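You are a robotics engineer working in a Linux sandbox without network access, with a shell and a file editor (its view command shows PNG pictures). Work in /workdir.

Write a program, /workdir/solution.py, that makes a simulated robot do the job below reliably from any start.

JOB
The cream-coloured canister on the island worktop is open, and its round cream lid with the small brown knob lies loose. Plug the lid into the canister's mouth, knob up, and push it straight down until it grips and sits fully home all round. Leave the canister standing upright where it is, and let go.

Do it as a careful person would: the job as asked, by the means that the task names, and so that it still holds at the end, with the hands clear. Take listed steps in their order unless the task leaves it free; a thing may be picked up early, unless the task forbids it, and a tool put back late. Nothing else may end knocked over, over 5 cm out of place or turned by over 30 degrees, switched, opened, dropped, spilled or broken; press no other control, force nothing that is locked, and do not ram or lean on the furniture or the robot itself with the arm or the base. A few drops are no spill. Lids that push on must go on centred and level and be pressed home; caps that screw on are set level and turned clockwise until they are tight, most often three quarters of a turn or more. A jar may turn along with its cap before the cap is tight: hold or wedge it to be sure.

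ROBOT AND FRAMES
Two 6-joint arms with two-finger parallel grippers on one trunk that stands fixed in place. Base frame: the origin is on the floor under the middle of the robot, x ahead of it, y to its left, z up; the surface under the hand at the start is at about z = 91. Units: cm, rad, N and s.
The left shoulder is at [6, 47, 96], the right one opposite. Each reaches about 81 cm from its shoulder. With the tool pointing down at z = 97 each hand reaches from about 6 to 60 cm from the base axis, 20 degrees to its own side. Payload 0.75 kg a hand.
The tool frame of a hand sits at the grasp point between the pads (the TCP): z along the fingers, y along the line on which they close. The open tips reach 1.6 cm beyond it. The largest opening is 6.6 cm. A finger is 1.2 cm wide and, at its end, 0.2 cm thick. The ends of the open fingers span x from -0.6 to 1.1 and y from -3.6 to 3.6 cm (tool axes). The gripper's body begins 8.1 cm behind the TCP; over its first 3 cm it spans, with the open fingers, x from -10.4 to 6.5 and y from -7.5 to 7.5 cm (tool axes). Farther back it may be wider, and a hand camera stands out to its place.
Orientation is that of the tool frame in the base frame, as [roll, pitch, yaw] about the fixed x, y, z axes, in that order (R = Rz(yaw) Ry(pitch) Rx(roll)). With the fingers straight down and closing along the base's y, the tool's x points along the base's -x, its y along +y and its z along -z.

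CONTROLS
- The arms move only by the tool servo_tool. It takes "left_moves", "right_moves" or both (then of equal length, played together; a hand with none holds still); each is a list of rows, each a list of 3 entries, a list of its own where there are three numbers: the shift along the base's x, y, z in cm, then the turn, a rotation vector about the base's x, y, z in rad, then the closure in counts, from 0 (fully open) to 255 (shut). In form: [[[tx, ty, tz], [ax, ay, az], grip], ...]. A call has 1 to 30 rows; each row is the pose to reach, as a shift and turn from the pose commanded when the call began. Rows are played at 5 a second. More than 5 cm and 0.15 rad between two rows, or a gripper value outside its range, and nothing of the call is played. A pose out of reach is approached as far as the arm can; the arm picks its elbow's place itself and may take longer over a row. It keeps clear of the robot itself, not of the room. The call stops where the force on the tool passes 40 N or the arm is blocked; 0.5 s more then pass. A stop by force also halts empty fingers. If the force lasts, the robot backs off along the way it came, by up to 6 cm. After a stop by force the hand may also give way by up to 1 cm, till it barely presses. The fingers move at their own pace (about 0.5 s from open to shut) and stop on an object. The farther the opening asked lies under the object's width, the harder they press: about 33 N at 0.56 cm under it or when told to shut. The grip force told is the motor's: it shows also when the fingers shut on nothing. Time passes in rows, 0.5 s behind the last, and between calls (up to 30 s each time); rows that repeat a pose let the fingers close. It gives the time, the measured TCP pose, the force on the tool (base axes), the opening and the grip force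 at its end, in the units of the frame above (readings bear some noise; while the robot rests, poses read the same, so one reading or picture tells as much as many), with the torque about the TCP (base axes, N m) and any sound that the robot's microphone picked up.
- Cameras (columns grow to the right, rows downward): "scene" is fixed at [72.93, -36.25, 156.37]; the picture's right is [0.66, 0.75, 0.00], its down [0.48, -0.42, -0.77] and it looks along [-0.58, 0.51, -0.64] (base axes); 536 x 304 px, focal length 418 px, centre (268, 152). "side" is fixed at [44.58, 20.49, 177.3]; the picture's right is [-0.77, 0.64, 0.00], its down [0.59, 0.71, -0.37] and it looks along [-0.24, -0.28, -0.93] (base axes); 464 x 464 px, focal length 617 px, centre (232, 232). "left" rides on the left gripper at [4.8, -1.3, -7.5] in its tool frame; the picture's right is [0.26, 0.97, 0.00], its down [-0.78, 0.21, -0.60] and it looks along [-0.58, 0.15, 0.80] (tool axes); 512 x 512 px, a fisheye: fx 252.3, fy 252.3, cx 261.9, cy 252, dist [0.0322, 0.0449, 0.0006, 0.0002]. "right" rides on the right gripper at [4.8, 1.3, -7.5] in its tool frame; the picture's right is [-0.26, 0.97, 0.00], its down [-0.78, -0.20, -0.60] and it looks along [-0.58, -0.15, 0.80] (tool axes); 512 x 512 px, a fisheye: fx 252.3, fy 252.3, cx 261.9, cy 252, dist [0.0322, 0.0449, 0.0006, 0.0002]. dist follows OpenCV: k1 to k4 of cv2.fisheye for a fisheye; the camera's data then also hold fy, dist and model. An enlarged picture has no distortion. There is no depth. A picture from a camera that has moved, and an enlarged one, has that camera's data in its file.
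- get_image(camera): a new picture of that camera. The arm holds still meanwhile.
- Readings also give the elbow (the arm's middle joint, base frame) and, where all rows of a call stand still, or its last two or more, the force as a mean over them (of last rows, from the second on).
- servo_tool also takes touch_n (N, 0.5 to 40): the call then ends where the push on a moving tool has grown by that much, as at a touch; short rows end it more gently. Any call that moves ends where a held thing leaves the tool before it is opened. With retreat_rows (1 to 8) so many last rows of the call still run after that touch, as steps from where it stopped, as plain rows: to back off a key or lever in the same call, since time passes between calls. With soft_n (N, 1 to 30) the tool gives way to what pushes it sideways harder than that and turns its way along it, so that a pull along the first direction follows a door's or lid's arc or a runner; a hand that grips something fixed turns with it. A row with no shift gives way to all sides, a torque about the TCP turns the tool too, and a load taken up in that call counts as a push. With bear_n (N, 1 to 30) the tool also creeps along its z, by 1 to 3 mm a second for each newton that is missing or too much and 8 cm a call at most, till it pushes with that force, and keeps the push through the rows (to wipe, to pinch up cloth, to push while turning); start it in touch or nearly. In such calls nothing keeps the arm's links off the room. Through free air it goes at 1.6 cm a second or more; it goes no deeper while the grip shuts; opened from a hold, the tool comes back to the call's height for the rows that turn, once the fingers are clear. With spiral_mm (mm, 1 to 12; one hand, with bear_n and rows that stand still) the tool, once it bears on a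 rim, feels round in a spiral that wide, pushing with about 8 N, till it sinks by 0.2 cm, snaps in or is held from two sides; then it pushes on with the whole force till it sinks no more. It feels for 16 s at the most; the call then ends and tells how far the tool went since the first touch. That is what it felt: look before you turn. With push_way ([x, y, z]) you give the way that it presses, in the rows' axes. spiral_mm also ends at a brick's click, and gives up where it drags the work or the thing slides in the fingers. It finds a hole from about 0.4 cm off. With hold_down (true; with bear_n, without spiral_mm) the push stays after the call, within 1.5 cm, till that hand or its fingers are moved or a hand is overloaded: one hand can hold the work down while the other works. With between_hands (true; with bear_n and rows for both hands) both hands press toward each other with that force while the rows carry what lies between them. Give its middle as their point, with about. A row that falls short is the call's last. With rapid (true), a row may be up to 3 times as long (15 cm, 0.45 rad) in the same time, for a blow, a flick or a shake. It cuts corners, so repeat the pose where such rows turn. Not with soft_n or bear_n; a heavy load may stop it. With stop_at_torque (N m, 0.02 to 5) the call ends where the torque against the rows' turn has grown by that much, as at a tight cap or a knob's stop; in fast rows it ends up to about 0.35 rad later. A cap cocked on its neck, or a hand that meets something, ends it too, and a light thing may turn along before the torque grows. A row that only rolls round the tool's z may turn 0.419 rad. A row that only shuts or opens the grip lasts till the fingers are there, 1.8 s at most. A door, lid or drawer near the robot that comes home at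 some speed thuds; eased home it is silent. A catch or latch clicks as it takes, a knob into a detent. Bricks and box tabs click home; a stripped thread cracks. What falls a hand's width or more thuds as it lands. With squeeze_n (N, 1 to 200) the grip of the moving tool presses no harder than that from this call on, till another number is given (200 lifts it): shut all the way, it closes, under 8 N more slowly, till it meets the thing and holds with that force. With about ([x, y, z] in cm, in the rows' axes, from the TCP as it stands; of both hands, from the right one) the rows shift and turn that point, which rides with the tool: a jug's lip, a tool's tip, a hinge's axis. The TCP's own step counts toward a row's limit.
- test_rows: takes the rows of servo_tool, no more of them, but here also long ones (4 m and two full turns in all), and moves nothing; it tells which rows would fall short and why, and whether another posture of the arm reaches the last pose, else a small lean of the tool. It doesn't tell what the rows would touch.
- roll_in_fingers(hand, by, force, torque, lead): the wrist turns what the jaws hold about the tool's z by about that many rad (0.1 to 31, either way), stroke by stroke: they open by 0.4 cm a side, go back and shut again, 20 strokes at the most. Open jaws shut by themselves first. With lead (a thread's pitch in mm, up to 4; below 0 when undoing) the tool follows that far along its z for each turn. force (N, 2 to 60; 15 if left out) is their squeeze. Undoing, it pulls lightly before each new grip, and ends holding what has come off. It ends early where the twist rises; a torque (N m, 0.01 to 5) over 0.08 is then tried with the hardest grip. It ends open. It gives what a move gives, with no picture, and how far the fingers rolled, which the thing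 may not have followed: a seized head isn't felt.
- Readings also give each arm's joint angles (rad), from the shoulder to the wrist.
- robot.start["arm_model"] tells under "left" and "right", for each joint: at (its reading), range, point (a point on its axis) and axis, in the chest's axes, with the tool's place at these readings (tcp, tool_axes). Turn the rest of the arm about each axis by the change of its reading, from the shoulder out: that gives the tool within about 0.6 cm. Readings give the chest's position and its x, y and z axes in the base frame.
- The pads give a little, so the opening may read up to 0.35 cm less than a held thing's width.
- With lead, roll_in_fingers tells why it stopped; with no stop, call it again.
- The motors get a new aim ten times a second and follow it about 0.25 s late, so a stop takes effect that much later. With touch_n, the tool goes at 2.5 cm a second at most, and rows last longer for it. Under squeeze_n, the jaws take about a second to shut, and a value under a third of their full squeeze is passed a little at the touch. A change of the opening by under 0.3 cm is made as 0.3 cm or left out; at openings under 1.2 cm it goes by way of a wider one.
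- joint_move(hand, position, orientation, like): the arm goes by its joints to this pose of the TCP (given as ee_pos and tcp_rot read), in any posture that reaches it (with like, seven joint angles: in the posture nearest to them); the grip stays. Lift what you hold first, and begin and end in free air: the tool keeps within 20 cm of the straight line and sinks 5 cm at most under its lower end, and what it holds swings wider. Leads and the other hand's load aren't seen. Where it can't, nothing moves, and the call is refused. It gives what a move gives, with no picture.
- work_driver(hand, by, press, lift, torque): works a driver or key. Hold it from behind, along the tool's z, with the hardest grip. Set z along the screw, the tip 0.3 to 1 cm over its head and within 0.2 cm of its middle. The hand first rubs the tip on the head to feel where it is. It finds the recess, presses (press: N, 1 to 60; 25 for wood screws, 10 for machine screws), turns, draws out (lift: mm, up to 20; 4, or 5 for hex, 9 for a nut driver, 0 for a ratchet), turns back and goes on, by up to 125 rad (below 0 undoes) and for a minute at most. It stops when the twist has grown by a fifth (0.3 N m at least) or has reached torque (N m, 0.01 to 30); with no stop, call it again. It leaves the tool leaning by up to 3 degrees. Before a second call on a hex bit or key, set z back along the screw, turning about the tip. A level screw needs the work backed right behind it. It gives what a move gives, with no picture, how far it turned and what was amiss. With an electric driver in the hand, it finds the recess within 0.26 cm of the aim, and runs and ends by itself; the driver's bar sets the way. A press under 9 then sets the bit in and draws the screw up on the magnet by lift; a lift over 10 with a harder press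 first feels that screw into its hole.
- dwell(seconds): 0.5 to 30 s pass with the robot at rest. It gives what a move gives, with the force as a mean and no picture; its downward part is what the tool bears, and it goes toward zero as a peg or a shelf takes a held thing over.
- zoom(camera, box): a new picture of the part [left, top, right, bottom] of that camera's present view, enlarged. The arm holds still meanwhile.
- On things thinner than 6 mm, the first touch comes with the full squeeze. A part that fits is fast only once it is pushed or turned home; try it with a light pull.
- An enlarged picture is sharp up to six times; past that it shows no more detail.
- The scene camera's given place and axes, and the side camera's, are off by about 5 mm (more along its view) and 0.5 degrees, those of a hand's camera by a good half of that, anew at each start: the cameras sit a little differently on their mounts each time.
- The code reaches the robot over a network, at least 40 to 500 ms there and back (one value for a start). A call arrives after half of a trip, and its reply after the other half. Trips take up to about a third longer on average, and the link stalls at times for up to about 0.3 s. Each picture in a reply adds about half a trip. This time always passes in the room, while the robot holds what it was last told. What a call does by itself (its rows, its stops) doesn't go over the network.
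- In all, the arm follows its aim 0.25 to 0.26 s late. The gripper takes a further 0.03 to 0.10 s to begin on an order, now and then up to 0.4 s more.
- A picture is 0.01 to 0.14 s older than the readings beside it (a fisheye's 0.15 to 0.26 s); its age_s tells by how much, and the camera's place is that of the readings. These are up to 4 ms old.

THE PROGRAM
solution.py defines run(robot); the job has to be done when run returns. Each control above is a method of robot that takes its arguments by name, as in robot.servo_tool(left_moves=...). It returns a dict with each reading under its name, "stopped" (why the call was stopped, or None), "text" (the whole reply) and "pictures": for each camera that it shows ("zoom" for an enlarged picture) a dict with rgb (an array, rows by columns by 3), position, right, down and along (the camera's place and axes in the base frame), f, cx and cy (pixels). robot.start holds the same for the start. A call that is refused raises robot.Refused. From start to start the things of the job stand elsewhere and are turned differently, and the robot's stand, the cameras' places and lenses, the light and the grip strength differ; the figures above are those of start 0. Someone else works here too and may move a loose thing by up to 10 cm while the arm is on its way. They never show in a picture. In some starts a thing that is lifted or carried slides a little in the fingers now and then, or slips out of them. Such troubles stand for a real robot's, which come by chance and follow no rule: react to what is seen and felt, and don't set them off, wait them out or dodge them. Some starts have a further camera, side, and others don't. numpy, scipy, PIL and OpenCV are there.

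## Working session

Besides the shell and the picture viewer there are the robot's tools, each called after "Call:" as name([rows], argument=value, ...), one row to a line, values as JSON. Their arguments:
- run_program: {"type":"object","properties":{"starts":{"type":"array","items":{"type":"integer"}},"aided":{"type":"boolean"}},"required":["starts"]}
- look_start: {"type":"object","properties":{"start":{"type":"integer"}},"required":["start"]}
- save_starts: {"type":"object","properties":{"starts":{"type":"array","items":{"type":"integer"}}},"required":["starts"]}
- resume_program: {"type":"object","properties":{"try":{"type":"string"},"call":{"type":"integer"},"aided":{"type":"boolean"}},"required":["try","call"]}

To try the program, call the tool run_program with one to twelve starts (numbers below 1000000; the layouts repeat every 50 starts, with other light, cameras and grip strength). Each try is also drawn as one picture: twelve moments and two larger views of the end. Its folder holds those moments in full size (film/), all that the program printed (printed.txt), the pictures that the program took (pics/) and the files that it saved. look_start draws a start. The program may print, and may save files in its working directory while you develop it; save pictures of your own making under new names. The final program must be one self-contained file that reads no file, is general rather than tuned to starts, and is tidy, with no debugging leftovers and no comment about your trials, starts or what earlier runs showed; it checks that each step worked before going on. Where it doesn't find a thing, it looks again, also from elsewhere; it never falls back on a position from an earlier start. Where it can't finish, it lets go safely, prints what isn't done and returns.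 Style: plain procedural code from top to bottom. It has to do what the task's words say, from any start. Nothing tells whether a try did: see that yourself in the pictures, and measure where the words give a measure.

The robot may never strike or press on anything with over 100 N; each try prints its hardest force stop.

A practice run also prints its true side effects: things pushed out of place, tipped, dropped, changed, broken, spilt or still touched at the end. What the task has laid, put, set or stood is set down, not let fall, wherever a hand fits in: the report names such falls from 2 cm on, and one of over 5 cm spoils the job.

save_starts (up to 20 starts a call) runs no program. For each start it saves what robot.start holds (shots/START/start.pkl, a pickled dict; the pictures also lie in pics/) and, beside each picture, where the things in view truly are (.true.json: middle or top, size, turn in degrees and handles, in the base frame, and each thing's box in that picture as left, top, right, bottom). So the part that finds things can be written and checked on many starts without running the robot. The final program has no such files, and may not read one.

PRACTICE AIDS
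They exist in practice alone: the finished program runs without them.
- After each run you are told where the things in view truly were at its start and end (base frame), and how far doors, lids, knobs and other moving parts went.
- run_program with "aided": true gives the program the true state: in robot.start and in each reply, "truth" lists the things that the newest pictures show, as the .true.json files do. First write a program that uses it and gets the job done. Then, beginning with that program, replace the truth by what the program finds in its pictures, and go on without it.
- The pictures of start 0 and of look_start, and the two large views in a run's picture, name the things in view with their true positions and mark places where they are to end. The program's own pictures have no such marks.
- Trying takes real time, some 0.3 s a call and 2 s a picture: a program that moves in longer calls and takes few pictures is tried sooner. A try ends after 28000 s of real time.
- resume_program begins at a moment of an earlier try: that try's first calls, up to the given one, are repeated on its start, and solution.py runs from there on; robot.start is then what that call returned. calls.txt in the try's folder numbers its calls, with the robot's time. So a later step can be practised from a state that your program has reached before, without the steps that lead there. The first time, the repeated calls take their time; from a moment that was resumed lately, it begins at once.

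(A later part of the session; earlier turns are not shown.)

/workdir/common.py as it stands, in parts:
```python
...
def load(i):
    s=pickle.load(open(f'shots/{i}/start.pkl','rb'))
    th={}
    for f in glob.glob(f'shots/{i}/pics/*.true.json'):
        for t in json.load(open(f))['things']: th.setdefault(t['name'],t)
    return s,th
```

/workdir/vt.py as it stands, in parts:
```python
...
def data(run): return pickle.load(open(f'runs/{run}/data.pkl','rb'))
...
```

Call:
resume_program(try="023_start362", call=163, aided=true)

```text
start 362: the program ran to its end; ended at 140 s after 1 calls; force stops 0; side effects: none; picture: runs/030_start362/film.png
truly, at the start (base frame, cm): canister middle [52.9, -20.1, 97.7], turned -34.0 degrees; lid middle [50.0, 12.0, 93.2], turned 180.0 degrees
truly, at the end (base frame, cm): canister middle [52.9, -20.1, 97.7], turned -34.0 degrees; lid middle [52.9, -20.1, 105.4], turned 148.0 degrees; candied orange slice middle [76.0, -10.3, 96.3], turned -53.0 degrees; candied orange slice middle [75.0, -6.1, 97.1], turned 80.0 degrees; candied orange slice middle [76.2, -5.5, 96.4], turned 18.0 degrees; candied orange slice middle [80.0, -14.4, 96.1], turned -92.0 degrees; candied orange slice middle [80.0, -8.4, 95.6], turned -118.0 degrees; candied orange slice middle [84.8, -15.4, 96.2], turned -161.0 degrees; candied orange slice middle [83.5, -10.6, 95.6], turned -26.0 degrees; white plate middle [83.1, -8.7, 96.4], turned 180.0 degrees; candied orange slice middle [81.9, -4.8, 95.6], turned 175.0 degrees
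{'t': 140.2, 'heard': None, 'stopped': None, 'right_ee_pos': [49.19, -22.78, 116.32], 'right_tcp_rot': [-2.904, 0.686, -2.477], 'right_ft_force': [0.8, -0.8, -8.2], 'right_gripper_width': 6.59}
[{'name': 'canister', 'centre': [52.9, -20.1, 97.7], 'size': [10.6, 10.6, 13.5], 'yaw': -34.0, 'tilt': 0, 'foot_top_z': [91.0, 104.5]}, {'name': 'lid', 'centre': [52.9, -20.1, 105.4], 'size': [11.2, 11.2, 4.4], 'yaw': 148.0, 'tilt': 0, 'foot_top_z': [103.2, 107.6], 'handles': [[52.9, -20.1, 107.2]]}]
```

Call:
resume_program(try="023_start362", call=208, aided=true)

```text
start 362: the program ran to its end; ended at 177 s after 1 calls; force stops 0; side effects: canister/cap is still touched; picture: runs/031_start362/film.png
truly, at the start (base frame, cm): canister middle [52.9, -20.1, 97.7], turned -34.0 degrees; lid middle [50.0, 12.0, 93.2], turned 180.0 degrees
truly, at the end (base frame, cm): canister middle [53.0, -20.2, 97.8], turned -34.0 degrees; lid middle [53.0, -20.2, 105.4], turned 144.0 degrees; candied orange slice middle [76.0, -10.3, 96.3], turned -53.0 degrees; candied orange slice middle [75.0, -6.1, 97.1], turned 80.0 degrees; candied orange slice middle [76.2, -5.5, 96.4], turned 18.0 degrees; candied orange slice middle [80.0, -14.4, 96.1], turned -92.0 degrees; candied orange slice middle [80.0, -8.4, 95.6], turned -118.0 degrees; candied orange slice middle [83.5, -10.6, 95.6], turned -26.0 degrees; candied orange slice middle [84.8, -15.4, 96.2], turned -161.0 degrees; white plate middle [83.1, -8.7, 96.4], turned 180.0 degrees; candied orange slice middle [81.9, -4.8, 95.6], turned 175.0 degrees; candied orange slice middle [87.8, -7.6, 95.6], turned 41.0 degrees; candied orange slice middle [86.8, -2.5, 96.3], turned 110.0 degrees
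{'t': 176.7, 'heard': None, 'stopped': None, 'right_ee_pos': [53.03, -21.09, 108.03], 'right_tcp_rot': [3.135, 0.707, -2.625], 'right_ft_force': [-8.6, -4.5, 0.0], 'right_gripper_width': 1.93}
[{'name': 'canister', 'centre': [53.0, -20.2, 97.8], 'size': [10.6, 10.6, 13.5], 'yaw': -34.0, 'tilt': 0, 'foot_top_z': [91.0, 104.5]}, {'name': 'lid', 'centre': [53.0, -20.2, 105.4], 'size': [11.2, 11.2, 4.4], 'yaw': 144.0, 'tilt': 0, 'foot_top_z': [103.2, 107.6], 'handles': [[53.0, -20.2, 107.2]]}]
```

Call:
resume_program(try="023_start362", call=161, aided=true)

```text
start 362: the program ran to its end; ended at 138 s after 1 calls; force stops 0; side effects: canister/cap is still touched; picture: runs/032_start362/film.png
truly, at the start (base frame, cm): canister middle [52.9, -20.1, 97.7], turned -34.0 degrees; lid middle [50.0, 12.0, 93.2], turned 180.0 degrees
truly, at the end (base frame, cm): canister middle [52.9, -20.1, 97.8], turned -34.0 degrees; lid middle [53.0, -20.2, 105.6], turned 148.0 degrees; candied orange slice middle [76.0, -10.3, 96.3], turned -53.0 degrees; candied orange slice middle [75.0, -6.1, 97.1], turned 80.0 degrees; candied orange slice middle [76.2, -5.5, 96.4], turned 18.0 degrees; candied orange slice middle [80.0, -14.4, 96.1], turned -92.0 degrees; candied orange slice middle [80.0, -8.4, 95.6], turned -118.0 degrees; candied orange slice middle [83.5, -10.6, 95.6], turned -26.0 degrees; candied orange slice middle [84.8, -15.4, 96.2], turned -161.0 degrees; white plate middle [83.1, -8.7, 96.4], turned 180.0 degrees; candied orange slice middle [81.9, -4.8, 95.6], turned 175.0 degrees; candied orange slice middle [87.8, -7.6, 95.6], turned 41.0 degrees; candied orange slice middle [86.8, -2.5, 96.3], turned 110.0 degrees
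{'t': 137.4, 'heard': 'pop', 'stopped': None, 'right_ee_pos': [53.07, -21.43, 108.72], 'right_tcp_rot': [-2.915, 0.674, -2.475], 'right_ft_force': [0.6, 0.6, -7.2], 'right_gripper_width': 3.49}
[{'name': 'canister', 'centre': [52.9, -20.1, 97.8], 'size': [10.6, 10.6, 13.5], 'yaw': -34.0, 'tilt': 0, 'foot_top_z': [91.0, 104.5]}, {'name': 'lid', 'centre': [53.0, -20.2, 105.6], 'size': [11.2, 11.2, 4.4], 'yaw': 148.0, 'tilt': 3, 'foot_top_z': [103.0, 108.1], 'handles': [[53.0, -20.2, 107.3]]}]
```

Call:
resume_program(try="023_start362", call=162, aided=true)

```text
start 362: the program ran to its end; ended at 139 s after 1 calls; force stops 0; side effects: none; picture: runs/033_start362/film.png
truly, at the start (base frame, cm): canister middle [52.9, -20.1, 97.7], turned -34.0 degrees; lid middle [50.0, 12.0, 93.2], turned 180.0 degrees
truly, at the end (base frame, cm): canister middle [52.9, -20.1, 97.7], turned -34.0 degrees; lid middle [52.9, -20.1, 105.4], turned 148.0 degrees; candied orange slice middle [76.0, -10.3, 96.3], turned -53.0 degrees; candied orange slice middle [75.0, -6.1, 97.1], turned 80.0 degrees; candied orange slice middle [76.2, -5.5, 96.4], turned 18.0 degrees; candied orange slice middle [80.0, -14.4, 96.1], turned -92.0 degrees; candied orange slice middle [80.0, -8.4, 95.6], turned -118.0 degrees; candied orange slice middle [83.5, -10.6, 95.6], turned -26.0 degrees; candied orange slice middle [84.8, -15.4, 96.2], turned -161.0 degrees; white plate middle [83.1, -8.7, 96.4], turned 180.0 degrees; candied orange slice middle [81.9, -4.8, 95.6], turned 175.0 degrees; candied orange slice middle [87.8, -7.6, 95.6], turned 41.0 degrees; candied orange slice middle [86.8, -2.5, 96.3], turned 110.0 degrees
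{'t': 138.8, 'heard': None, 'stopped': None, 'right_ee_pos': [53.17, -21.58, 108.97], 'right_tcp_rot': [-2.908, 0.679, -2.48], 'right_ft_force': [4.6, 2.5, -4.0], 'right_gripper_width': 6.59}
[{'name': 'canister', 'centre': [52.9, -20.1, 97.7], 'size': [10.6, 10.6, 13.5], 'yaw': -34.0, 'tilt': 0, 'foot_top_z': [91.0, 104.5]}, {'name': 'lid', 'centre': [52.9, -20.1, 105.4], 'size': [11.2, 11.2, 4.4], 'yaw': 148.0, 'tilt': 0, 'foot_top_z': [103.2, 107.6], 'handles': [[52.9, -20.1, 107.2]]}]
```

```bash
cd /workdir; grep -l "HEARD pop" runs/*/log.txt; grep -h -B6 -A14 "HEARD pop" runs/01[2-9]*/log.txt runs/02[01]*/log.txt | grep -v fit_can | cut -c1-150 | head -70; grep -h "L\[" runs/0{14,15,16,17,19,20,21}*/log.txt -c | wc -l; for f in runs/0{14,15,16,17,19,20,21}*/log.txt; do tail -1 $f | grep -o "L\[.*\]/[0-9]* C" | awk -F'[ \\]]' '{print $3}'; done | sort | uniq -c
```

```text
runs/014_start23/log.txt
runs/014_start27/log.txt
runs/014_start9/log.txt
runs/016_start224/log.txt
runs/020_start267/log.txt
49  watch gap 1.27 off 0.10 lean 0.4 err [-0.01  0.01  0.07] 51/78/98/92 42/73/99/99 23/32/60/45 | L[31.7, -9.2, 107.9]/0 C[31.7, -9.3]/0
51  watch gap 0.28 off 0.19 lean 0.5 err [-0.05 -0.03  0.08] 56/76/32/92 45/61/0/99 20/33/0/42 | L[31.7, -9.1, 106.9]/0 C[31.7, -9.3]/0
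53  watch gap 0.01 off 0.05 lean 1.2 err [ 0.03 -0.02  0.11] 47/62/0/91 41/56/0/99 9/31/0/40 | L[31.7, -9.2, 106.6]/0 C[31.7, -9.3]/0
58  watch gap -0.37 off 0.05 lean 1.2 err [-0.04 -0.01  0.13] 59/59/0/91 38/59/0/99 12/34/0/37 | L[31.8, -9.3, 106.2]/0 C[31.7, -9.3]/0
64  watch gap -0.79 off 0.02 lean 1.2 err [0.02 0.03 0.11] 54/63/0/91 39/59/0/99 2/33/0/38 | L[31.7, -9.3, 105.8]/0 C[31.7, -9.3]/0
70 HEARD snap | L[31.7, -9.3, 105.3]/0 C[31.7, -9.3]/0
72 HEARD pop | L[31.6, -9.0, 106.6]/0 C[31.6, -9.1]/0
74 set_grip left [31.8, -8.43, 109.4] F [-4.3, 10.8, -6.8] w 2.89 snap | L[31.6, -9.1, 105.4]/0 C[31.6, -9.1]/0
77 set_grip left [31.69, -8.34, 110.6] F [11.5, -21.8, 8.4] w 6.6 snap | L[31.6, -9.1, 105.4]/0 C[31.6, -9.1]/0
78 let_go left [29.65, -3.95, 117.25] F [2.6, -4.1, -3.8] w 6.6 snap | L[31.6, -9.1, 105.4]/0 C[31.6, -9.1]/0
78 press_home left [29.65, -3.95, 117.25] F [2.6, -4.1, -3.8] w 6.6 snap | L[31.6, -9.1, 105.4]/0 C[31.6, -9.1]/0
80  watch gap -1.30 off 0.03 lean 0.3 err [-0.02  0.02  0.  ] 96/57/0/90 97/86/0/99 82/34/0/58 | L[31.6, -9.1, 105.4]/0 C[31.6, -9.1]/0
--
117  watch gap 1.12 off 0.08 lean 0.1 err [-0.05  0.05  0.02] 0/86/98/69 61/79/99/96 26/58/0/99 | L[41.8, -10.3, 107.8]/1 C[41.8, -10.3]/0
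120  watch gap 0.63 off 0.10 lean 0.3 err [-0.02 -0.06  0.03] 3/83/98/70 55/50/0/99 41/53/0/99 | L[41.9, -10.2, 107.3]/1 C[41.8, -10.3]/0
125  watch gap 0.12 off 0.06 lean 0.7 err [ 0.02 -0.09  0.02] 3/59/0/68 61/47/0/96 37/57/0/99 | L[41.8, -10.3, 106.8]/1 C[41.8, -10.3]/0
132  watch gap -0.28 off 0.08 lean 1.0 err [ 0.08 -0.01  0.02] 3/52/0/70 55/45/0/95 38/59/0/99 | L[41.7, -10.4, 106.4]/0 C[41.8, -10.3]/0
137  watch gap -0.67 off 0.05 lean 1.0 err [ 0.06 -0.02  0.03] 3/52/0/69 64/48/0/91 29/58/0/99 | L[41.7, -10.3, 106.0]/0 C[41.8, -10.3]/0
143 HEARD snap | L[41.8, -10.2, 105.3]/0 C[41.8, -10.3]/0
146 HEARD pop | L[41.5, -10.5, 105.2]/0 C[41.5, -10.5]/0
147 HEARD snap | L[41.5, -10.6, 105.2]/0 C[41.5, -10.5]/0
147 set_grip right [41.82, -10.06, 107.33] F [-10.8, -9.4, -5.5] w 2.88 snap | L[41.5, -10.6, 105.2]/0 C[41.5, -10.5]/0
150 set_grip right [41.89, -10.0, 108.37] F [-4.3, -3.2, -7.5] w 6.58 snap | L[41.5, -10.6, 105.2]/0 C[41.5, -10.5]/0
151 let_go right [38.92, -13.16, 114.52] F [2.5, 0.5, -7.6] w 6.58 snap | L[41.5, -10.6, 105.2]/0 C[41.5, -10.5]/0
151 press_home right [38.92, -13.16, 114.52] F [2.5, 0.5, -7.6] w 6.58 snap | L[41.5, -10.6, 105.2]/0 C[41.5, -10.5]/0
152  watch gap -1.47 off 0.12 lean 0.4 err [ 0.02 -0.03  0.03] 82/48/0/75 98/62/0/95 97/79/0/99 | L[41.5, -10.6, 105.2]/0 C[41.5, -10.5]/0
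--
123  watch gap 1.21 off 0.15 lean 0.4 err [-0.04 -0.01  0.01] 22/92/97/95 82/82/98/99 | L[51.0, -6.5, 107.9]/1 C[51.1, -6.5]/0
126  watch gap 0.19 off 0.17 lean 1.9 err [ 0.06  0.03 -0.01] 39/57/0/96 71/73/0/99 | L[51.0, -6.7, 106.9]/1 C[51.1, -6.5]/0
129  watch gap -0.10 off 0.12 lean 1.9 err [ 0.04 -0.02 -0.01] 39/71/0/95 76/66/0/99 | L[51.0, -6.5, 106.6]/1 C[51.1, -6.5]/0
131  watch gap -0.36 off 0.10 lean 2.0 err [ 0.02 -0.04 -0.06] 40/71/0/94 74/66/0/99 | L[51.1, -6.6, 106.4]/1 C[51.1, -6.5]/0
134  watch gap -0.76 off 0.08 lean 2.0 err [ 0.06 -0.08 -0.06] 41/71/0/94 76/65/0/99 | L[51.1, -6.4, 106.0]/1 C[51.1, -6.5]/0
136 HEARD snap | L[51.2, -6.4, 105.3]/1 C[51.2, -6.4]/0
139 HEARD pop | L[50.9, -6.6, 105.3]/1 C[50.9, -6.6]/0
140 HEARD snap | L[50.9, -6.6, 105.2]/0 C[50.9, -6.6]/0
140 set_grip right [50.28, -6.34, 108.27] F [-12.6, -12.1, -6.3] w 2.85 snap | L[50.9, -6.6, 105.2]/0 C[50.9, -6.6]/0
143 set_grip right [50.27, -6.33, 109.32] F [-15.4, -12.5, -7.0] w 6.57 snap | L[50.9, -6.6, 105.2]/0 C[50.9, -6.6]/0
144 let_go right [47.21, -9.0, 114.34] F [8.6, 6.6, -1.0] w 6.57 snap | L[50.9, -6.6, 105.2]/0 C[50.9, -6.6]/0
144 press_home right [47.21, -9.0, 114.34] F [8.6, 6.6, -1.0] w 6.57 snap | L[50.9, -6.6, 105.2]/0 C[50.9, -6.6]/0
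145  watch gap -1.46 off 0.07 lean 0.9 err [-0.01 -0.08  0.04] 80/76/0/81 89/74/0/99 | L[50.9, -6.6, 105.2]/0 C[50.9, -6.6]/0
--
114  watch gap 1.01 off 0.19 lean 0.5 err [0.03 0.01 0.01] 4/91/98/92 49/68/98/94 56/75/99/99 | L[51.6, -15.4, 107.7]/0 C[51.7, -15.2]/0
119  watch gap 0.96 off 0.10 lean 0.4 err [ 0.01 -0.01  0.06] 4/91/98/94 48/69/97/96 49/65/0/99 | L[51.7, -15.1, 107.6]/0 C[51.7, -15.2]/0
123  watch gap -0.19 off 0.12 lean 1.8 err [ 0.03 -0.04  0.11] 13/75/0/92 49/46/0/97 59/62/0/99 | L[51.6, -15.3, 106.4]/1 C[51.7, -15.2]/0
126  watch gap -0.81 off 0.09 lean 1.5 err [-0.01 -0.03  0.09] 11/73/0/84 48/45/0/98 60/62/0/99 | L[51.7, -15.4, 105.8]/0 C[51.7, -15.3]/0
132 HEARD snap  ft | L[51.7, -15.3, 105.3]/1 C[51.7, -15.3]/0
134 set_grip right [52.05, -15.11, 107.17] F [11.4, 7.3, 13.6] w 2.79 snap | L[51.6, -15.2, 105.3]/0 C[51.7, -15.2]/0
137 HEARD pop  ft | L[51.5, -15.2, 105.3]/1 C[51.4, -15.1]/0
138 HEARD snap  ft | L[51.4, -15.2, 105.2]/0 C[51.4, -15.1]/0
138 set_grip right [52.06, -15.12, 107.96] F [-3.0, -2.0, -4.4] w 6.59 snap | L[51.4, -15.2, 105.2]/0 C[51.4, -15.1]/0
140 let_go right [48.1, -17.93, 114.37] F [11.2, 7.1, 1.8] w 6.59 snap | L[51.4, -15.2, 105.2]/0 C[51.4, -15.1]/0
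140 press_home right [48.1, -17.93, 114.37] F [11.2, 7.1, 1.8] w 6.59 snap | L[51.4, -15.2, 105.2]/0 C[51.4, -15.1]/0
141  watch gap -1.40 off 0.10 lean 0.2 err [0.05 0.01 0.1 ] 90/80/0/94 80/63/0/98 95/74/0/99 | L[51.4, -15.2, 105.2]/0 C[51.4, -15.1]/0
--
301 approach right [35.16, -18.85, 113.3] F [-4.8, -3.6, 0.6] w 6.55 snap | L[38.8, -18.1, 105.3]/0 C[38.8, -18.1]/0
302  sight [ 3.21  0.21 -5.85] 86/63/0/0 fing 0.87 | L[38.8, -18.1, 105.3]/0 C[38.8, -18.1]/0
308  sight [ 1.81  0.94 -3.27] 95/51/0/0 fing 0.87 | L[38.8, -18.1, 105.3]/0 C[38.8, -18.1]/0
313  sight [ 0.58  0.27 -0.86] 47/68/0/0 fing 0.87 | L[38.8, -18.1, 105.3]/0 C[38.8, -18.1]/0
315  sight [ 0.   -0.08  0.08] 70/55/0/0 fing 0.87 | L[38.8, -18.1, 105.3]/0 C[38.8, -18.1]/0
318 set_grip right [38.65, -18.63, 107.42] F [-1.3, 0.3, 6.0] w 1.98  | L[38.8, -18.1, 105.3]/0 C[38.8, -18.1]/0
319 HEARD pop  ft | L[38.9, -18.2, 110.3]/1 C[38.7, -18.1]/0
319 rise right [38.71, -18.66, 112.42] F [-6.7, -5.2, -9.5] w 1.98  | L[38.9, -18.2, 110.3]/1 C[38.7, -18.1]/0
320 rise left [32.35, 41.97, 118.68] F [3.4, -1.5, 1.4] w 6.58  | L[38.9, -18.2, 110.5]/0 C[38.7, -18.1]/0
320 rise right [38.72, -18.68, 112.6] F [-6.5, -5.9, -9.4] w 1.98  | L[38.9, -18.2, 110.5]/0 C[38.7, -18.1]/0
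328 rise left [32.32, 41.99, 118.7] F [2.9, -1.2, 0.4] w 6.58  | L[38.4, -30.1, 111.0]/1 C[38.7, -18.1]/0
337 carry_over right [38.17, -17.33, 114.04] F [-8.6, -9.0, -11.8] w 1.98  | L[38.3, -16.9, 111.7]/1 C[38.7, -18.1]/0
338  watch gap 5.08 off 1.34 lean 0.5 err [ 0.04  0.08 -0.02] 41/89/98/58 49/77/98/98 | L[38.3, -16.9, 111.8]/1 C[38.7, -18.1]/0
84
      6 105.2
     74 105.3
      1 105.4
      3 93.2
```

```bash
cd /workdir; cat > solution.py <<'E'
import numpy as np
def show(robot, s):
    r = robot.zoom(camera="scene", box=[220, 190, 275, 275])
    T = {t["name"]: t for t in r["truth"]}
    print(s["t"], s.get("heard"), s["stopped"], s["right_ee_pos"], s["right_tcp_rot"], "F", s["right_ft_force"], s["right_gripper_width"], "L", T["lid"]["centre"], T["lid"]["foot_top_z"], "C", T["canister"]["centre"], T["canister"]["foot_top_z"])
def run(robot):
    s = robot.start; show(robot, s)
    start = np.array(s["right_ee_pos"])
    for i in range(10):
        d = np.clip((start - s["right_ee_pos"]) * [1, 1, 0], -0.15, 0.15) - [0, 0, 0.5]
        s = robot.servo_tool(right_moves=[[d.tolist(), [0, 0, 0], 255]]); show(robot, s)
        if s["stopped"]: break
E
```

```text
(no output)
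```

Call:
resume_program(try="023_start362", call=208, aided=true)

```text
start 362: the program ran to its end; ended at 187 s after 21 calls; force stops 0; side effects: canister/cap is still touched; picture: runs/034_start362/film.png
truly, at the start (base frame, cm): canister middle [52.9, -20.1, 97.7], turned -34.0 degrees; lid middle [50.0, 12.0, 93.2], turned 180.0 degrees
truly, at the end (base frame, cm): canister middle [53.1, -20.1, 97.7], turned -34.0 degrees; lid middle [53.1, -20.1, 105.3], turned 145.0 degrees; candied orange slice middle [76.0, -10.3, 96.3], turned -53.0 degrees; candied orange slice middle [75.0, -6.1, 97.1], turned 80.0 degrees; candied orange slice middle [76.2, -5.5, 96.4], turned 18.0 degrees; candied orange slice middle [80.0, -14.4, 96.1], turned -92.0 degrees; candied orange slice middle [80.0, -8.4, 95.6], turned -118.0 degrees; candied orange slice middle [83.5, -10.6, 95.6], turned -26.0 degrees; candied orange slice middle [84.8, -15.4, 96.2], turned -161.0 degrees; white plate middle [83.1, -8.7, 96.4], turned 180.0 degrees; candied orange slice middle [81.9, -4.8, 95.6], turned 175.0 degrees; candied orange slice middle [87.8, -7.6, 95.6], turned 41.0 degrees; candied orange slice middle [86.8, -2.5, 96.3], turned 110.0 degrees
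176.7 None None [53.03, -21.09, 108.03] [3.135, 0.707, -2.625] F [-8.6, -4.5, 0.0] 1.93 L [53.0, -20.2, 105.4] [103.2, 107.6] C [53.0, -20.2, 97.8] [91.0, 104.5]
177.7 pop None [53.17, -20.99, 108.03] [3.136, 0.717, -2.623] F [4.6, 2.6, 10.5] 1.93 L [53.1, -20.1, 105.4] [103.2, 107.6] C [53.1, -20.1, 97.8] [91.0, 104.5]
178.7 snap None [53.13, -21.04, 107.91] [-3.141, 0.728, -2.62] F [9.0, 4.2, 14.9] 1.93 L [53.1, -20.1, 105.3] [103.1, 107.5] C [53.1, -20.1, 97.8] [91.0, 104.5]
179.6 None None [53.14, -21.09, 107.89] [-3.14, 0.738, -2.62] F [9.0, 5.9, 16.4] 1.93 L [53.1, -20.1, 105.3] [103.1, 107.5] C [53.1, -20.1, 97.7] [91.0, 104.5]
180.6 None None [53.14, -21.17, 107.9] [-3.136, 0.754, -2.616] F [12.1, 6.1, 19.6] 1.93 L [53.1, -20.1, 105.3] [103.1, 107.5] C [53.1, -20.1, 97.7] [91.0, 104.5]
181.6 None None [53.15, -21.2, 107.89] [-3.133, 0.766, -2.614] F [11.3, 5.0, 22.0] 1.93 L [53.1, -20.1, 105.3] [103.1, 107.5] C [53.1, -20.1, 97.7] [91.0, 104.5]
182.5 None None [53.13, -21.23, 107.87] [-3.127, 0.776, -2.613] F [13.3, 4.8, 24.2] 1.93 L [53.1, -20.1, 105.3] [103.1, 107.5] C [53.1, -20.1, 97.7] [91.0, 104.5]
183.5 None None [53.14, -21.25, 107.85] [-3.123, 0.787, -2.611] F [12.3, 4.1, 26.7] 1.93 L [53.1, -20.1, 105.3] [103.1, 107.5] C [53.1, -20.1, 97.7] [91.0, 104.5]
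184.5 None None [53.16, -21.28, 107.82] [-3.117, 0.798, -2.609] F [13.8, 3.7, 29.4] 1.95 L [53.1, -20.1, 105.3] [103.1, 107.5] C [53.1, -20.1, 97.7] [91.0, 104.5]
185.4 None None [53.15, -21.31, 107.78] [-3.11, 0.808, -2.606] F [16.3, 2.6, 32.5] 1.95 L [53.1, -20.1, 105.3] [103.1, 107.5] C [53.1, -20.1, 97.7] [91.0, 104.5]
186.4 None None [53.2, -21.31, 107.74] [-3.103, 0.817, -2.602] F [14.8, 1.9, 35.8] 1.96 L [53.1, -20.1, 105.3] [103.1, 107.5] C [53.1, -20.1, 97.7] [91.0, 104.5]
```

Call:
resume_program(try="023_start362", call=156, aided=true)

```text
start 362: the program ran to its end; ended at 139 s after 21 calls; force stops 0; side effects: canister/cap is still touched; picture: runs/035_start362/film.png
truly, at the start (base frame, cm): canister middle [52.9, -20.1, 97.7], turned -34.0 degrees; lid middle [50.0, 12.0, 93.2], turned 180.0 degrees
truly, at the end (base frame, cm): canister middle [53.0, -20.0, 97.8], turned -34.0 degrees; lid middle [53.0, -20.0, 105.3], turned 148.0 degrees; candied orange slice middle [76.0, -10.3, 96.3], turned -53.0 degrees; candied orange slice middle [75.0, -6.1, 97.1], turned 80.0 degrees; candied orange slice middle [76.2, -5.5, 96.4], turned 18.0 degrees; candied orange slice middle [80.0, -14.4, 96.1], turned -92.0 degrees; candied orange slice middle [80.0, -8.4, 95.6], turned -118.0 degrees; candied orange slice middle [83.5, -10.6, 95.6], turned -26.0 degrees; white plate middle [83.1, -8.7, 96.4], turned 180.0 degrees; candied orange slice middle [84.8, -15.4, 96.2], turned -161.0 degrees; candied orange slice middle [81.9, -4.8, 95.6], turned 175.0 degrees; candied orange slice middle [87.8, -7.6, 95.6], turned 41.0 degrees; candied orange slice middle [86.8, -2.5, 96.3], turned 110.0 degrees
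128.9 None None [52.76, -20.9, 107.83] [-2.927, 0.653, -2.475] F [3.9, 2.6, 6.2] 1.88 L [52.9, -20.1, 105.6] [103.3, 108.0] C [52.9, -20.1, 97.7] [91.0, 104.5]
130.0 snap None [52.84, -20.89, 107.48] [-2.922, 0.656, -2.473] F [7.4, 5.6, 10.9] 1.88 L [53.0, -20.1, 105.3] [103.0, 107.6] C [52.9, -20.1, 97.8] [91.0, 104.6]
130.9 None None [52.87, -20.93, 107.47] [-2.915, 0.669, -2.466] F [8.5, 6.7, 13.9] 1.88 L [53.0, -20.1, 105.3] [103.1, 107.6] C [52.9, -20.1, 97.8] [91.0, 104.5]
131.9 None None [52.82, -20.97, 107.45] [-2.911, 0.677, -2.464] F [8.0, 6.6, 16.4] 1.88 L [53.0, -20.1, 105.3] [103.1, 107.5] C [52.9, -20.1, 97.8] [91.0, 104.5]
132.9 None None [52.82, -21.0, 107.44] [-2.908, 0.687, -2.462] F [7.9, 5.1, 17.6] 1.88 L [53.0, -20.1, 105.3] [103.1, 107.5] C [52.9, -20.1, 97.8] [91.0, 104.5]
133.8 None None [52.85, -21.06, 107.41] [-2.901, 0.698, -2.461] F [8.7, 4.4, 20.9] 1.88 L [53.0, -20.1, 105.3] [103.1, 107.5] C [53.0, -20.1, 97.7] [91.0, 104.5]
134.8 None None [52.85, -21.09, 107.4] [-2.895, 0.708, -2.459] F [7.7, 3.0, 22.3] 1.88 L [53.0, -20.1, 105.3] [103.1, 107.5] C [53.0, -20.1, 97.7] [91.0, 104.5]
135.8 None None [52.89, -21.09, 107.38] [-2.89, 0.717, -2.456] F [8.4, 2.8, 26.5] 1.87 L [53.0, -20.1, 105.3] [103.1, 107.5] C [53.0, -20.1, 97.8] [91.0, 104.5]
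136.7 None None [52.9, -21.11, 107.36] [-2.883, 0.728, -2.452] F [9.5, 2.9, 29.4] 1.87 L [53.0, -20.1, 105.3] [103.1, 107.5] C [53.0, -20.1, 97.8] [91.0, 104.5]
137.7 None None [52.9, -21.13, 107.35] [-2.875, 0.736, -2.449] F [11.0, 3.0, 32.1] 1.87 L [53.0, -20.0, 105.3] [103.1, 107.5] C [53.0, -20.1, 97.8] [91.0, 104.5]
138.6 None None [52.93, -21.13, 107.34] [-2.869, 0.747, -2.447] F [11.2, 1.8, 35.8] 1.87 L [53.0, -20.0, 105.3] [103.1, 107.5] C [53.0, -20.0, 97.8] [91.0, 104.5]
```

```bash
cd /workdir; cat > solution.py <<'E'
def run(robot):
    s = robot.start
    r = robot.zoom(camera="scene", box=[220, 190, 275, 275])
    T = {t["name"]: t for t in r["truth"]}
    print(s["t"], s.get("heard"), s["stopped"], s["right_ee_pos"], s["right_tcp_rot"], "F", s["right_ft_force"], s["right_gripper_width"], "L", T["lid"]["centre"], T["lid"]["foot_top_z"], "C", T["canister"]["centre"], T["canister"]["foot_top_z"])
    print(s["text"][:900])
E
```

```text
(no output)
```

Call:
resume_program(try="023_start362", call=209, aided=true)

```text
start 362: the program ran to its end; ended at 178 s after 1 calls; force stops 0; side effects: canister/cap is still touched; picture: runs/036_start362/film.png
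truly, at the start (base frame, cm): canister middle [52.9, -20.1, 97.7], turned -34.0 degrees; lid middle [50.0, 12.0, 93.2], turned 180.0 degrees
truly, at the end (base frame, cm): canister middle [53.1, -20.1, 97.8], turned -34.0 degrees; lid middle [53.2, -20.1, 105.4], turned 145.0 degrees; candied orange slice middle [76.0, -10.3, 96.3], turned -53.0 degrees; candied orange slice middle [75.0, -6.1, 97.1], turned 80.0 degrees; candied orange slice middle [76.2, -5.5, 96.4], turned 18.0 degrees; candied orange slice middle [80.0, -14.4, 96.1], turned -92.0 degrees; candied orange slice middle [80.0, -8.4, 95.6], turned -118.0 degrees; candied orange slice middle [83.5, -10.6, 95.6], turned -26.0 degrees; candied orange slice middle [84.8, -15.4, 96.2], turned -161.0 degrees; white plate middle [83.1, -8.7, 96.4], turned 180.0 degrees; candied orange slice middle [81.9, -4.8, 95.6], turned 175.0 degrees; candied orange slice middle [87.8, -7.6, 95.6], turned 41.0 degrees; candied orange slice middle [86.8, -2.5, 96.3], turned 110.0 degrees
177.5 None None [53.18, -21.02, 108.05] [3.138, 0.717, -2.622] F [6.3, 2.6, 12.1] 1.93 L [53.2, -20.1, 105.4] [103.2, 107.6] C [53.1, -20.1, 97.8] [91.0, 104.5]
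t: 177.5
left_ee_pos: [31.91, 42.66, 119.89]
left_tcp_rot: [-3.138, 0.468, 2.953]
left_ft_force: [5.5, -1.7, 2.9]
left_wrist_torque: [-0.01, -0.12, 0.08]
left_gripper_width: 6.56
left_grasp_force: 0.1
left_joint angles: [0.15, -0.524, 0.0, 1.655, 0.021, 1.543, -0.035]
left_elbow: [-3.71, 48.5, 125.0]
right_ee_pos: [53.18, -21.02, 108.05]
right_tcp_rot: [3.138, 0.717, -2.622]
right_ft_force: [6.3, 2.6, 12.1]
right_wrist_torque: [-0.13, 0.47, 0.05]
right_gripper_width: 1.93
right_grasp_force: 29.1
right_joint angles: [0.496, 0.164, 0.0, 1.457, 0.028, 0.803, -0.037]
right_elbow: [15.5, -41.88, 124.6]
right joints allow a turn about the tool's z of: [2.967, -2.967]
chest position: [-0.01, 0.0, 95.99]
chest axes: [[1.0, 0.0, 0.0002], [0.0, 1.0, 0.0], [-0.0002, 0.0, 1.0]]
```

Call:
resume_program(try="023_start362", call=210, aided=true)

```text
start 362: the program ran to its end; ended at 179 s after 1 calls; force stops 0; side effects: canister/cap is still touched; picture: runs/037_start362/film.png
truly, at the start (base frame, cm): canister middle [52.9, -20.1, 97.7], turned -34.0 degrees; lid middle [50.0, 12.0, 93.2], turned 180.0 degrees
truly, at the end (base frame, cm): canister middle [53.1, -20.1, 97.8], turned -34.0 degrees; lid middle [53.2, -20.1, 105.4], turned 145.0 degrees; candied orange slice middle [76.0, -10.3, 96.3], turned -53.0 degrees; candied orange slice middle [75.0, -6.1, 97.1], turned 80.0 degrees; candied orange slice middle [76.2, -5.5, 96.4], turned 18.0 degrees; candied orange slice middle [80.0, -14.4, 96.1], turned -92.0 degrees; candied orange slice middle [80.0, -8.4, 95.6], turned -118.0 degrees; candied orange slice middle [83.5, -10.6, 95.6], turned -26.0 degrees; candied orange slice middle [84.8, -15.4, 96.2], turned -161.0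 degrees; white plate middle [83.1, -8.7, 96.4], turned 180.0 degrees; candied orange slice middle [81.9, -4.8, 95.6], turned 175.0 degrees; candied orange slice middle [87.8, -7.6, 95.6], turned 41.0 degrees; candied orange slice middle [86.8, -2.5, 96.3], turned 110.0 degrees
178.3 None None [53.18, -21.07, 108.03] [3.141, 0.731, -2.62] F [9.1, 3.8, 16.2] 1.93 L [53.2, -20.1, 105.4] [103.2, 107.6] C [53.1, -20.1, 97.8] [91.0, 104.5]
t: 178.3
left_ee_pos: [31.91, 42.66, 119.89]
left_tcp_rot: [-3.138, 0.468, 2.953]
left_ft_force: [5.4, -1.7, 2.8]
left_wrist_torque: [-0.01, -0.11, 0.08]
left_gripper_width: 6.56
left_grasp_force: 0.1
left_joint angles: [0.15, -0.524, 0.0, 1.655, 0.021, 1.543, -0.035]
left_elbow: [-3.71, 48.5, 125.0]
right_ee_pos: [53.18, -21.07, 108.03]
right_tcp_rot: [3.141, 0.731, -2.62]
right_ft_force: [9.1, 3.8, 16.2]
right_wrist_torque: [-0.21, 0.39, 0.02]
right_gripper_width: 1.93
right_grasp_force: 29.1
right_joint angles: [0.497, 0.157, 0.0, 1.473, 0.023, 0.782, -0.035]
right_elbow: [15.3, -41.98, 124.7]
right joints allow a turn about the tool's z of: [2.967, -2.967]
chest position: [-0.01, 0.0, 95.99]
chest axes: [[1.0, 0.0, 0.0003], [0.0, 1.0, 0.0], [-0.0003, 0.0, 1.0]]
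```

Call:
resume_program(try="023_start362", call=212, aided=true)

```text
start 362: the program ran to its end; ended at 180 s after 1 calls; force stops 0; side effects: canister/cap is still touched; picture: runs/038_start362/film.png
truly, at the start (base frame, cm): canister middle [52.9, -20.1, 97.7], turned -34.0 degrees; lid middle [50.0, 12.0, 93.2], turned 180.0 degrees
truly, at the end (base frame, cm): canister middle [53.1, -20.1, 97.7], turned -34.0 degrees; lid middle [53.1, -20.1, 105.4], turned 145.0 degrees; candied orange slice middle [76.0, -10.3, 96.3], turned -53.0 degrees; candied orange slice middle [75.0, -6.1, 97.1], turned 80.0 degrees; candied orange slice middle [76.2, -5.5, 96.4], turned 18.0 degrees; candied orange slice middle [80.0, -14.4, 96.1], turned -92.0 degrees; candied orange slice middle [80.0, -8.4, 95.6], turned -118.0 degrees; candied orange slice middle [83.5, -10.6, 95.6], turned -26.0 degrees; candied orange slice middle [84.8, -15.4, 96.2], turned -161.0 degrees; white plate middle [83.1, -8.7, 96.4], turned 180.0 degrees; candied orange slice middle [81.9, -4.8, 95.6], turned 175.0 degrees; candied orange slice middle [87.8, -7.6, 95.6], turned 41.0 degrees; candied orange slice middle [86.8, -2.5, 96.3], turned 110.0 degrees
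179.9 None None [53.15, -21.18, 108.0] [-3.133, 0.758, -2.617] F [14.6, 5.8, 20.7] 1.93 L [53.1, -20.1, 105.4] [103.2, 107.6] C [53.1, -20.1, 97.7] [91.0, 104.5]
t: 179.9
left_ee_pos: [31.9, 42.67, 119.89]
left_tcp_rot: [-3.138, 0.468, 2.953]
left_ft_force: [5.2, -1.6, 2.6]
left_wrist_torque: [-0.01, -0.1, 0.08]
left_gripper_width: 6.56
left_grasp_force: 0.1
left_joint angles: [0.15, -0.525, 0.0, 1.656, 0.021, 1.543, -0.035]
left_elbow: [-3.81, 48.5, 124.9]
right_ee_pos: [53.15, -21.18, 108.0]
right_tcp_rot: [-3.133, 0.758, -2.617]
right_ft_force: [14.6, 5.8, 20.7]
right_wrist_torque: [-0.32, 0.29, 0.01]
right_gripper_width: 1.93
right_grasp_force: 29.1
right_joint angles: [0.497, 0.141, 0.0, 1.506, 0.014, 0.737, -0.031]
right_elbow: [14.9, -42.18, 124.9]
right joints allow a turn about the tool's z of: [2.967, -2.967]
chest position: [0.0, 0.01, 95.99]
chest axes: [[1.0, 0.0, 0.0002], [0.0, 1.0, -0.0001], [-0.0002, 0.0001, 1.0]]
```

```bash
cd /workdir; sed -i '/s\["text"\]/d' solution.py
```

```text
(no output)
```

Call:
resume_program(try="023_start362", call=205, aided=true)

```text
start 362: the program ran to its end; ended at 174 s after 1 calls; force stops 0; side effects: none; picture: runs/039_start362/film.png
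truly, at the start (base frame, cm): canister middle [52.9, -20.1, 97.7], turned -34.0 degrees; lid middle [50.0, 12.0, 93.2], turned 180.0 degrees
truly, at the end (base frame, cm): canister middle [52.9, -20.1, 97.7], turned -34.0 degrees; lid middle [53.0, -20.1, 105.4], turned 144.0 degrees; candied orange slice middle [76.0, -10.3, 96.3], turned -53.0 degrees; candied orange slice middle [75.0, -6.1, 97.1], turned 80.0 degrees; candied orange slice middle [76.2, -5.5, 96.4], turned 18.0 degrees; candied orange slice middle [80.0, -14.4, 96.1], turned -92.0 degrees; candied orange slice middle [80.0, -8.4, 95.6], turned -118.0 degrees; candied orange slice middle [83.5, -10.6, 95.6], turned -26.0 degrees; candied orange slice middle [84.8, -15.4, 96.2], turned -161.0 degrees; white plate middle [83.1, -8.7, 96.4], turned 180.0 degrees; candied orange slice middle [81.9, -4.8, 95.6], turned 175.0 degrees; candied orange slice middle [87.8, -7.6, 95.6], turned 41.0 degrees; candied orange slice middle [86.8, -2.5, 96.3], turned 110.0 degrees
173.8 snap None [52.79, -20.98, 107.97] [-3.14, 0.702, -2.618] F [-13.1, -7.1, -3.3] 6.59 L [53.0, -20.1, 105.4] [103.2, 107.6] C [52.9, -20.1, 97.7] [91.0, 104.5]
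```

Call:
resume_program(try="023_start362", call=202, aided=true)

```text
start 362: the program ran to its end; ended at 172 s after 1 calls; force stops 0; side effects: none; picture: runs/040_start362/film.png
truly, at the start (base frame, cm): canister middle [52.9, -20.1, 97.7], turned -34.0 degrees; lid middle [50.0, 12.0, 93.2], turned 180.0 degrees
truly, at the end (base frame, cm): canister middle [52.9, -20.1, 97.7], turned -34.0 degrees; lid middle [52.9, -20.1, 105.4], turned 148.0 degrees; candied orange slice middle [76.0, -10.3, 96.3], turned -53.0 degrees; candied orange slice middle [75.0, -6.1, 97.1], turned 80.0 degrees; candied orange slice middle [76.2, -5.5, 96.4], turned 18.0 degrees; candied orange slice middle [80.0, -14.4, 96.1], turned -92.0 degrees; candied orange slice middle [80.0, -8.4, 95.6], turned -118.0 degrees; candied orange slice middle [83.5, -10.6, 95.6], turned -26.0 degrees; white plate middle [83.1, -8.7, 96.4], turned 180.0 degrees; candied orange slice middle [84.8, -15.4, 96.2], turned -161.0 degrees; candied orange slice middle [81.9, -4.8, 95.6], turned 175.0 degrees; candied orange slice middle [87.8, -7.6, 95.6], turned 41.0 degrees; candied orange slice middle [86.8, -2.5, 96.3], turned 110.0 degrees
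171.4 None None [51.86, -20.88, 108.48] [-3.14, 0.691, -2.627] F [-4.8, -2.7, 1.7] 6.59 L [52.9, -20.1, 105.4] [103.2, 107.6] C [52.9, -20.1, 97.7] [91.0, 104.5]
```

```bash
cd /workdir; cat > probe_pull.py <<'E'
import numpy as np
def show(robot, s):
    r = robot.zoom(camera="scene", box=[220, 170, 275, 275])
    T = {t["name"]: t for t in r["truth"]}
    print(s["t"], s.get("heard"), s["stopped"], s["right_ee_pos"], "F", s["right_ft_force"], s["right_gripper_width"], "L", T["lid"]["centre"], T["lid"]["foot_top_z"], "C", T["canister"]["centre"], T["canister"]["foot_top_z"])
def run(robot):
    s = robot.start; show(robot, s)
    for i in range(10):
        s = robot.servo_tool(right_moves=[[[0, 0, 0.4 + 1.1 * (s["right_ft_force"][2] > 15)], [0, 0, 0], 255]]); show(robot, s)
        if s["stopped"] or s.get("heard"): break
E
```

```text
(no output)
```

```bash
cd /workdir; cp probe_pull.py solution.py; cat > t38.py <<'E'
import pickle,glob,numpy as np
from scipy.spatial.transform import Rotation as Ro
np.set_printoptions(precision=2,suppress=True,linewidth=200)
out=[]
for f in sorted(glob.glob('runs/0*/data.pkl')):
    if f[5:8]<'017': continue
    M=pickle.load(open(f,'rb'))['mov']
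    for i,m in enumerate(M):
        if m['by']=='set_grip' and 'press_home' in m['ctx'] and 3<m['after']['gripper_width']<4:
            A=Ro.from_euler('xyz',m['before']['tcp_rot']).as_matrix();p=np.array(m['before']['ee_pos']);y=A[:,1]*[1,1,0]
            seq=[]
            for n in M[i:i+7]:
                d=np.array(n['after']['ee_pos'])-p;seq.append('%.2f/%.2f%s'%(d@y,d[2],n['heard'] or ''))
                if n['after']['gripper_width']>6: break
            out.append((abs(A[2,1]),f[5:-9],np.degrees(np.arcsin(A[2,1])).round(1),m['before']['gripper_width'],m['before']['ft_force'][2],' '.join(seq)))
for o in sorted(out,reverse=True)[:26]: print(*o[1:])
print(len(out))
E
python3 t38.py
```

```text
021_start257 15.6 1.87 18.4 -0.08/0.01 -0.08/0.06 -0.21/0.60 -0.01/1.04 -0.12/1.21
018_start239 15.5 1.91 15.9 0.20/-0.12 0.21/-0.06 0.16/0.41 0.17/0.50
019_start249 14.4 1.9 16.2 0.08/-0.09 0.05/-0.05 0.15/0.37 0.14/0.86 0.20/1.02
021_start262 -11.7 1.88 14.4 0.02/-0.05 0.07/0.01 0.07/1.12 0.25/1.15
017_start236 -10.3 1.95 18.8 -0.47/0.09 -0.42/0.15 -0.32/0.35 -0.36/0.49
017_start235 9.8 1.95 15.1 0.31/0.10 0.04/0.11 0.32/0.41 0.40/0.48
021_start264 9.7 1.98 16.7 0.03/0.02 0.04/-0.15 -0.05/1.04 -0.07/1.16
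021_start254 9.2 1.91 17.9 0.03/0.02 0.06/-0.17 0.07/0.76 0.07/0.98
019_start271 -5.9 1.95 13.0 0.40/-0.09 0.41/-0.01 0.38/0.58 0.46/0.69
019_start255 5.2 2.0 16.9 0.26/-0.03 0.17/-0.04 0.16/0.75 0.16/0.75
020_start267 -4.9 1.96 16.4 -0.01/0.01 0.06/-0.05 0.03/0.53 -0.05/0.91 -0.04/1.03
017_start246 4.7 1.99 15.1 -0.03/0.01 0.09/-0.18 -0.02/0.56 -0.01/0.60
019_start256 4.6 1.95 15.2 0.54/0.08 0.16/0.12 0.52/0.13 0.50/0.62 0.51/0.96 0.50/1.26
020_start265 -3.8 1.99 20.5 -0.19/0.10 -0.06/0.18 -0.23/0.77 -0.26/0.81
017_start248 -3.3 2.0 17.1 0.02/-0.33 0.00/-0.29 0.00/-0.11 -0.02/0.13
019_start280 2.2 1.99 14.3 0.12/-0.23 0.18/-0.19 0.10/0.13 0.12/0.53 0.12/0.70
020_start251 1.9 1.95 16.5 -0.04/-0.30 -0.22/-0.26 -0.18/0.19 0.14/0.61 0.13/0.71
020_start258 1.8 1.97 15.9 0.19/-0.20 0.21/-0.16 0.28/0.53 0.24/0.67
017_start245 1.6 1.96 11.1 0.02/0.00 0.02/0.21 0.08/0.56 0.12/0.59
021_start230 1.0 1.96 14.1 -0.12/-0.35 -0.12/-0.31 -0.04/0.34 -0.05/0.41
017_start237 0.8 1.95 13.2 0.00/0.04 -0.03/-0.18 0.05/0.83 0.10/1.09
019_start250 -0.8 2.0 17.0 0.03/0.04 0.11/-0.28 -0.05/0.52 0.02/1.04 0.15/1.16
020_start253 -0.8 1.95 17.5 0.01/0.01 -0.01/-0.23 0.01/0.54 0.16/0.70 0.16/0.92
020_start278 -0.6 2.01 16.4 -0.07/-0.41 -0.09/-0.17 -0.10/0.74 -0.14/0.84
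020_start267 0.6 1.98 17.8 0.01/0.01 -0.14/0.04 -0.15/0.72 -0.15/0.84
021_start265 0.5 1.96 18.3 0.14/-0.13 0.16/-0.07 0.11/0.43 0.21/0.87 0.13/0.96
55
```

Call:
resume_program(try="023_start362", call=218, aided=true)

```text
start 362: the program ran to its end; ended at 191 s after 13 calls; force stops 0; side effects: canister/cap is still touched; picture: runs/041_start362/film.png
truly, at the start (base frame, cm): canister middle [52.9, -20.1, 97.7], turned -34.0 degrees; lid middle [50.0, 12.0, 93.2], turned 180.0 degrees
truly, at the end (base frame, cm): canister middle [52.0, -19.7, 97.8], turned -34.0 degrees; lid middle [52.0, -19.6, 105.5], turned 145.0 degrees; candied orange slice middle [76.0, -10.3, 96.3], turned -53.0 degrees; candied orange slice middle [75.0, -6.1, 97.1], turned 80.0 degrees; candied orange slice middle [76.2, -5.5, 96.4], turned 18.0 degrees; candied orange slice middle [80.0, -14.4, 96.1], turned -92.0 degrees; candied orange slice middle [80.0, -8.4, 95.6], turned -118.0 degrees; candied orange slice middle [83.5, -10.6, 95.6], turned -26.0 degrees; white plate middle [83.1, -8.7, 96.4], turned 180.0 degrees; candied orange slice middle [84.8, -15.4, 96.2], turned -161.0 degrees; candied orange slice middle [81.9, -4.8, 95.6], turned 175.0 degrees; candied orange slice middle [87.8, -7.6, 95.6], turned 41.0 degrees; candied orange slice middle [86.8, -2.5, 96.3], turned 110.0 degrees
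185.4 None None [52.63, -21.16, 107.98] F [-5.3, -7.2, 6.6] 1.95 L [52.7, -20.1, 105.5] [103.2, 107.8] C [52.8, -20.0, 97.8] [90.9, 104.7]
186.4 None None [52.56, -21.06, 107.96] F [-5.6, -6.8, 3.2] 1.95 L [52.6, -20.0, 105.5] [103.2, 107.7] C [52.6, -20.0, 97.8] [91.0, 104.6]
187.3 None None [52.52, -21.02, 107.94] F [-8.0, -8.5, 0.5] 1.95 L [52.6, -20.0, 105.4] [103.2, 107.7] C [52.6, -20.0, 97.8] [91.0, 104.6]
188.3 None None [52.32, -20.9, 107.91] F [-9.8, -8.1, -0.4] 1.95 L [52.4, -19.9, 105.4] [103.2, 107.6] C [52.3, -19.9, 97.7] [91.0, 104.5]
189.2 None None [52.28, -20.87, 107.92] F [-9.8, -7.4, 0.2] 1.95 L [52.3, -19.9, 105.4] [103.2, 107.6] C [52.3, -19.9, 97.7] [91.0, 104.5]
190.2 None None [52.14, -20.78, 107.91] F [-13.0, -9.7, 0.6] 1.95 L [52.2, -19.9, 105.4] [103.2, 107.6] C [52.1, -19.8, 97.7] [91.0, 104.5]
191.2 pop None [52.02, -20.55, 107.98] F [-15.3, -9.6, -2.1] 1.95 L [52.0, -19.6, 105.5] [103.2, 107.7] C [52.0, -19.7, 97.8] [91.0, 104.5]
```

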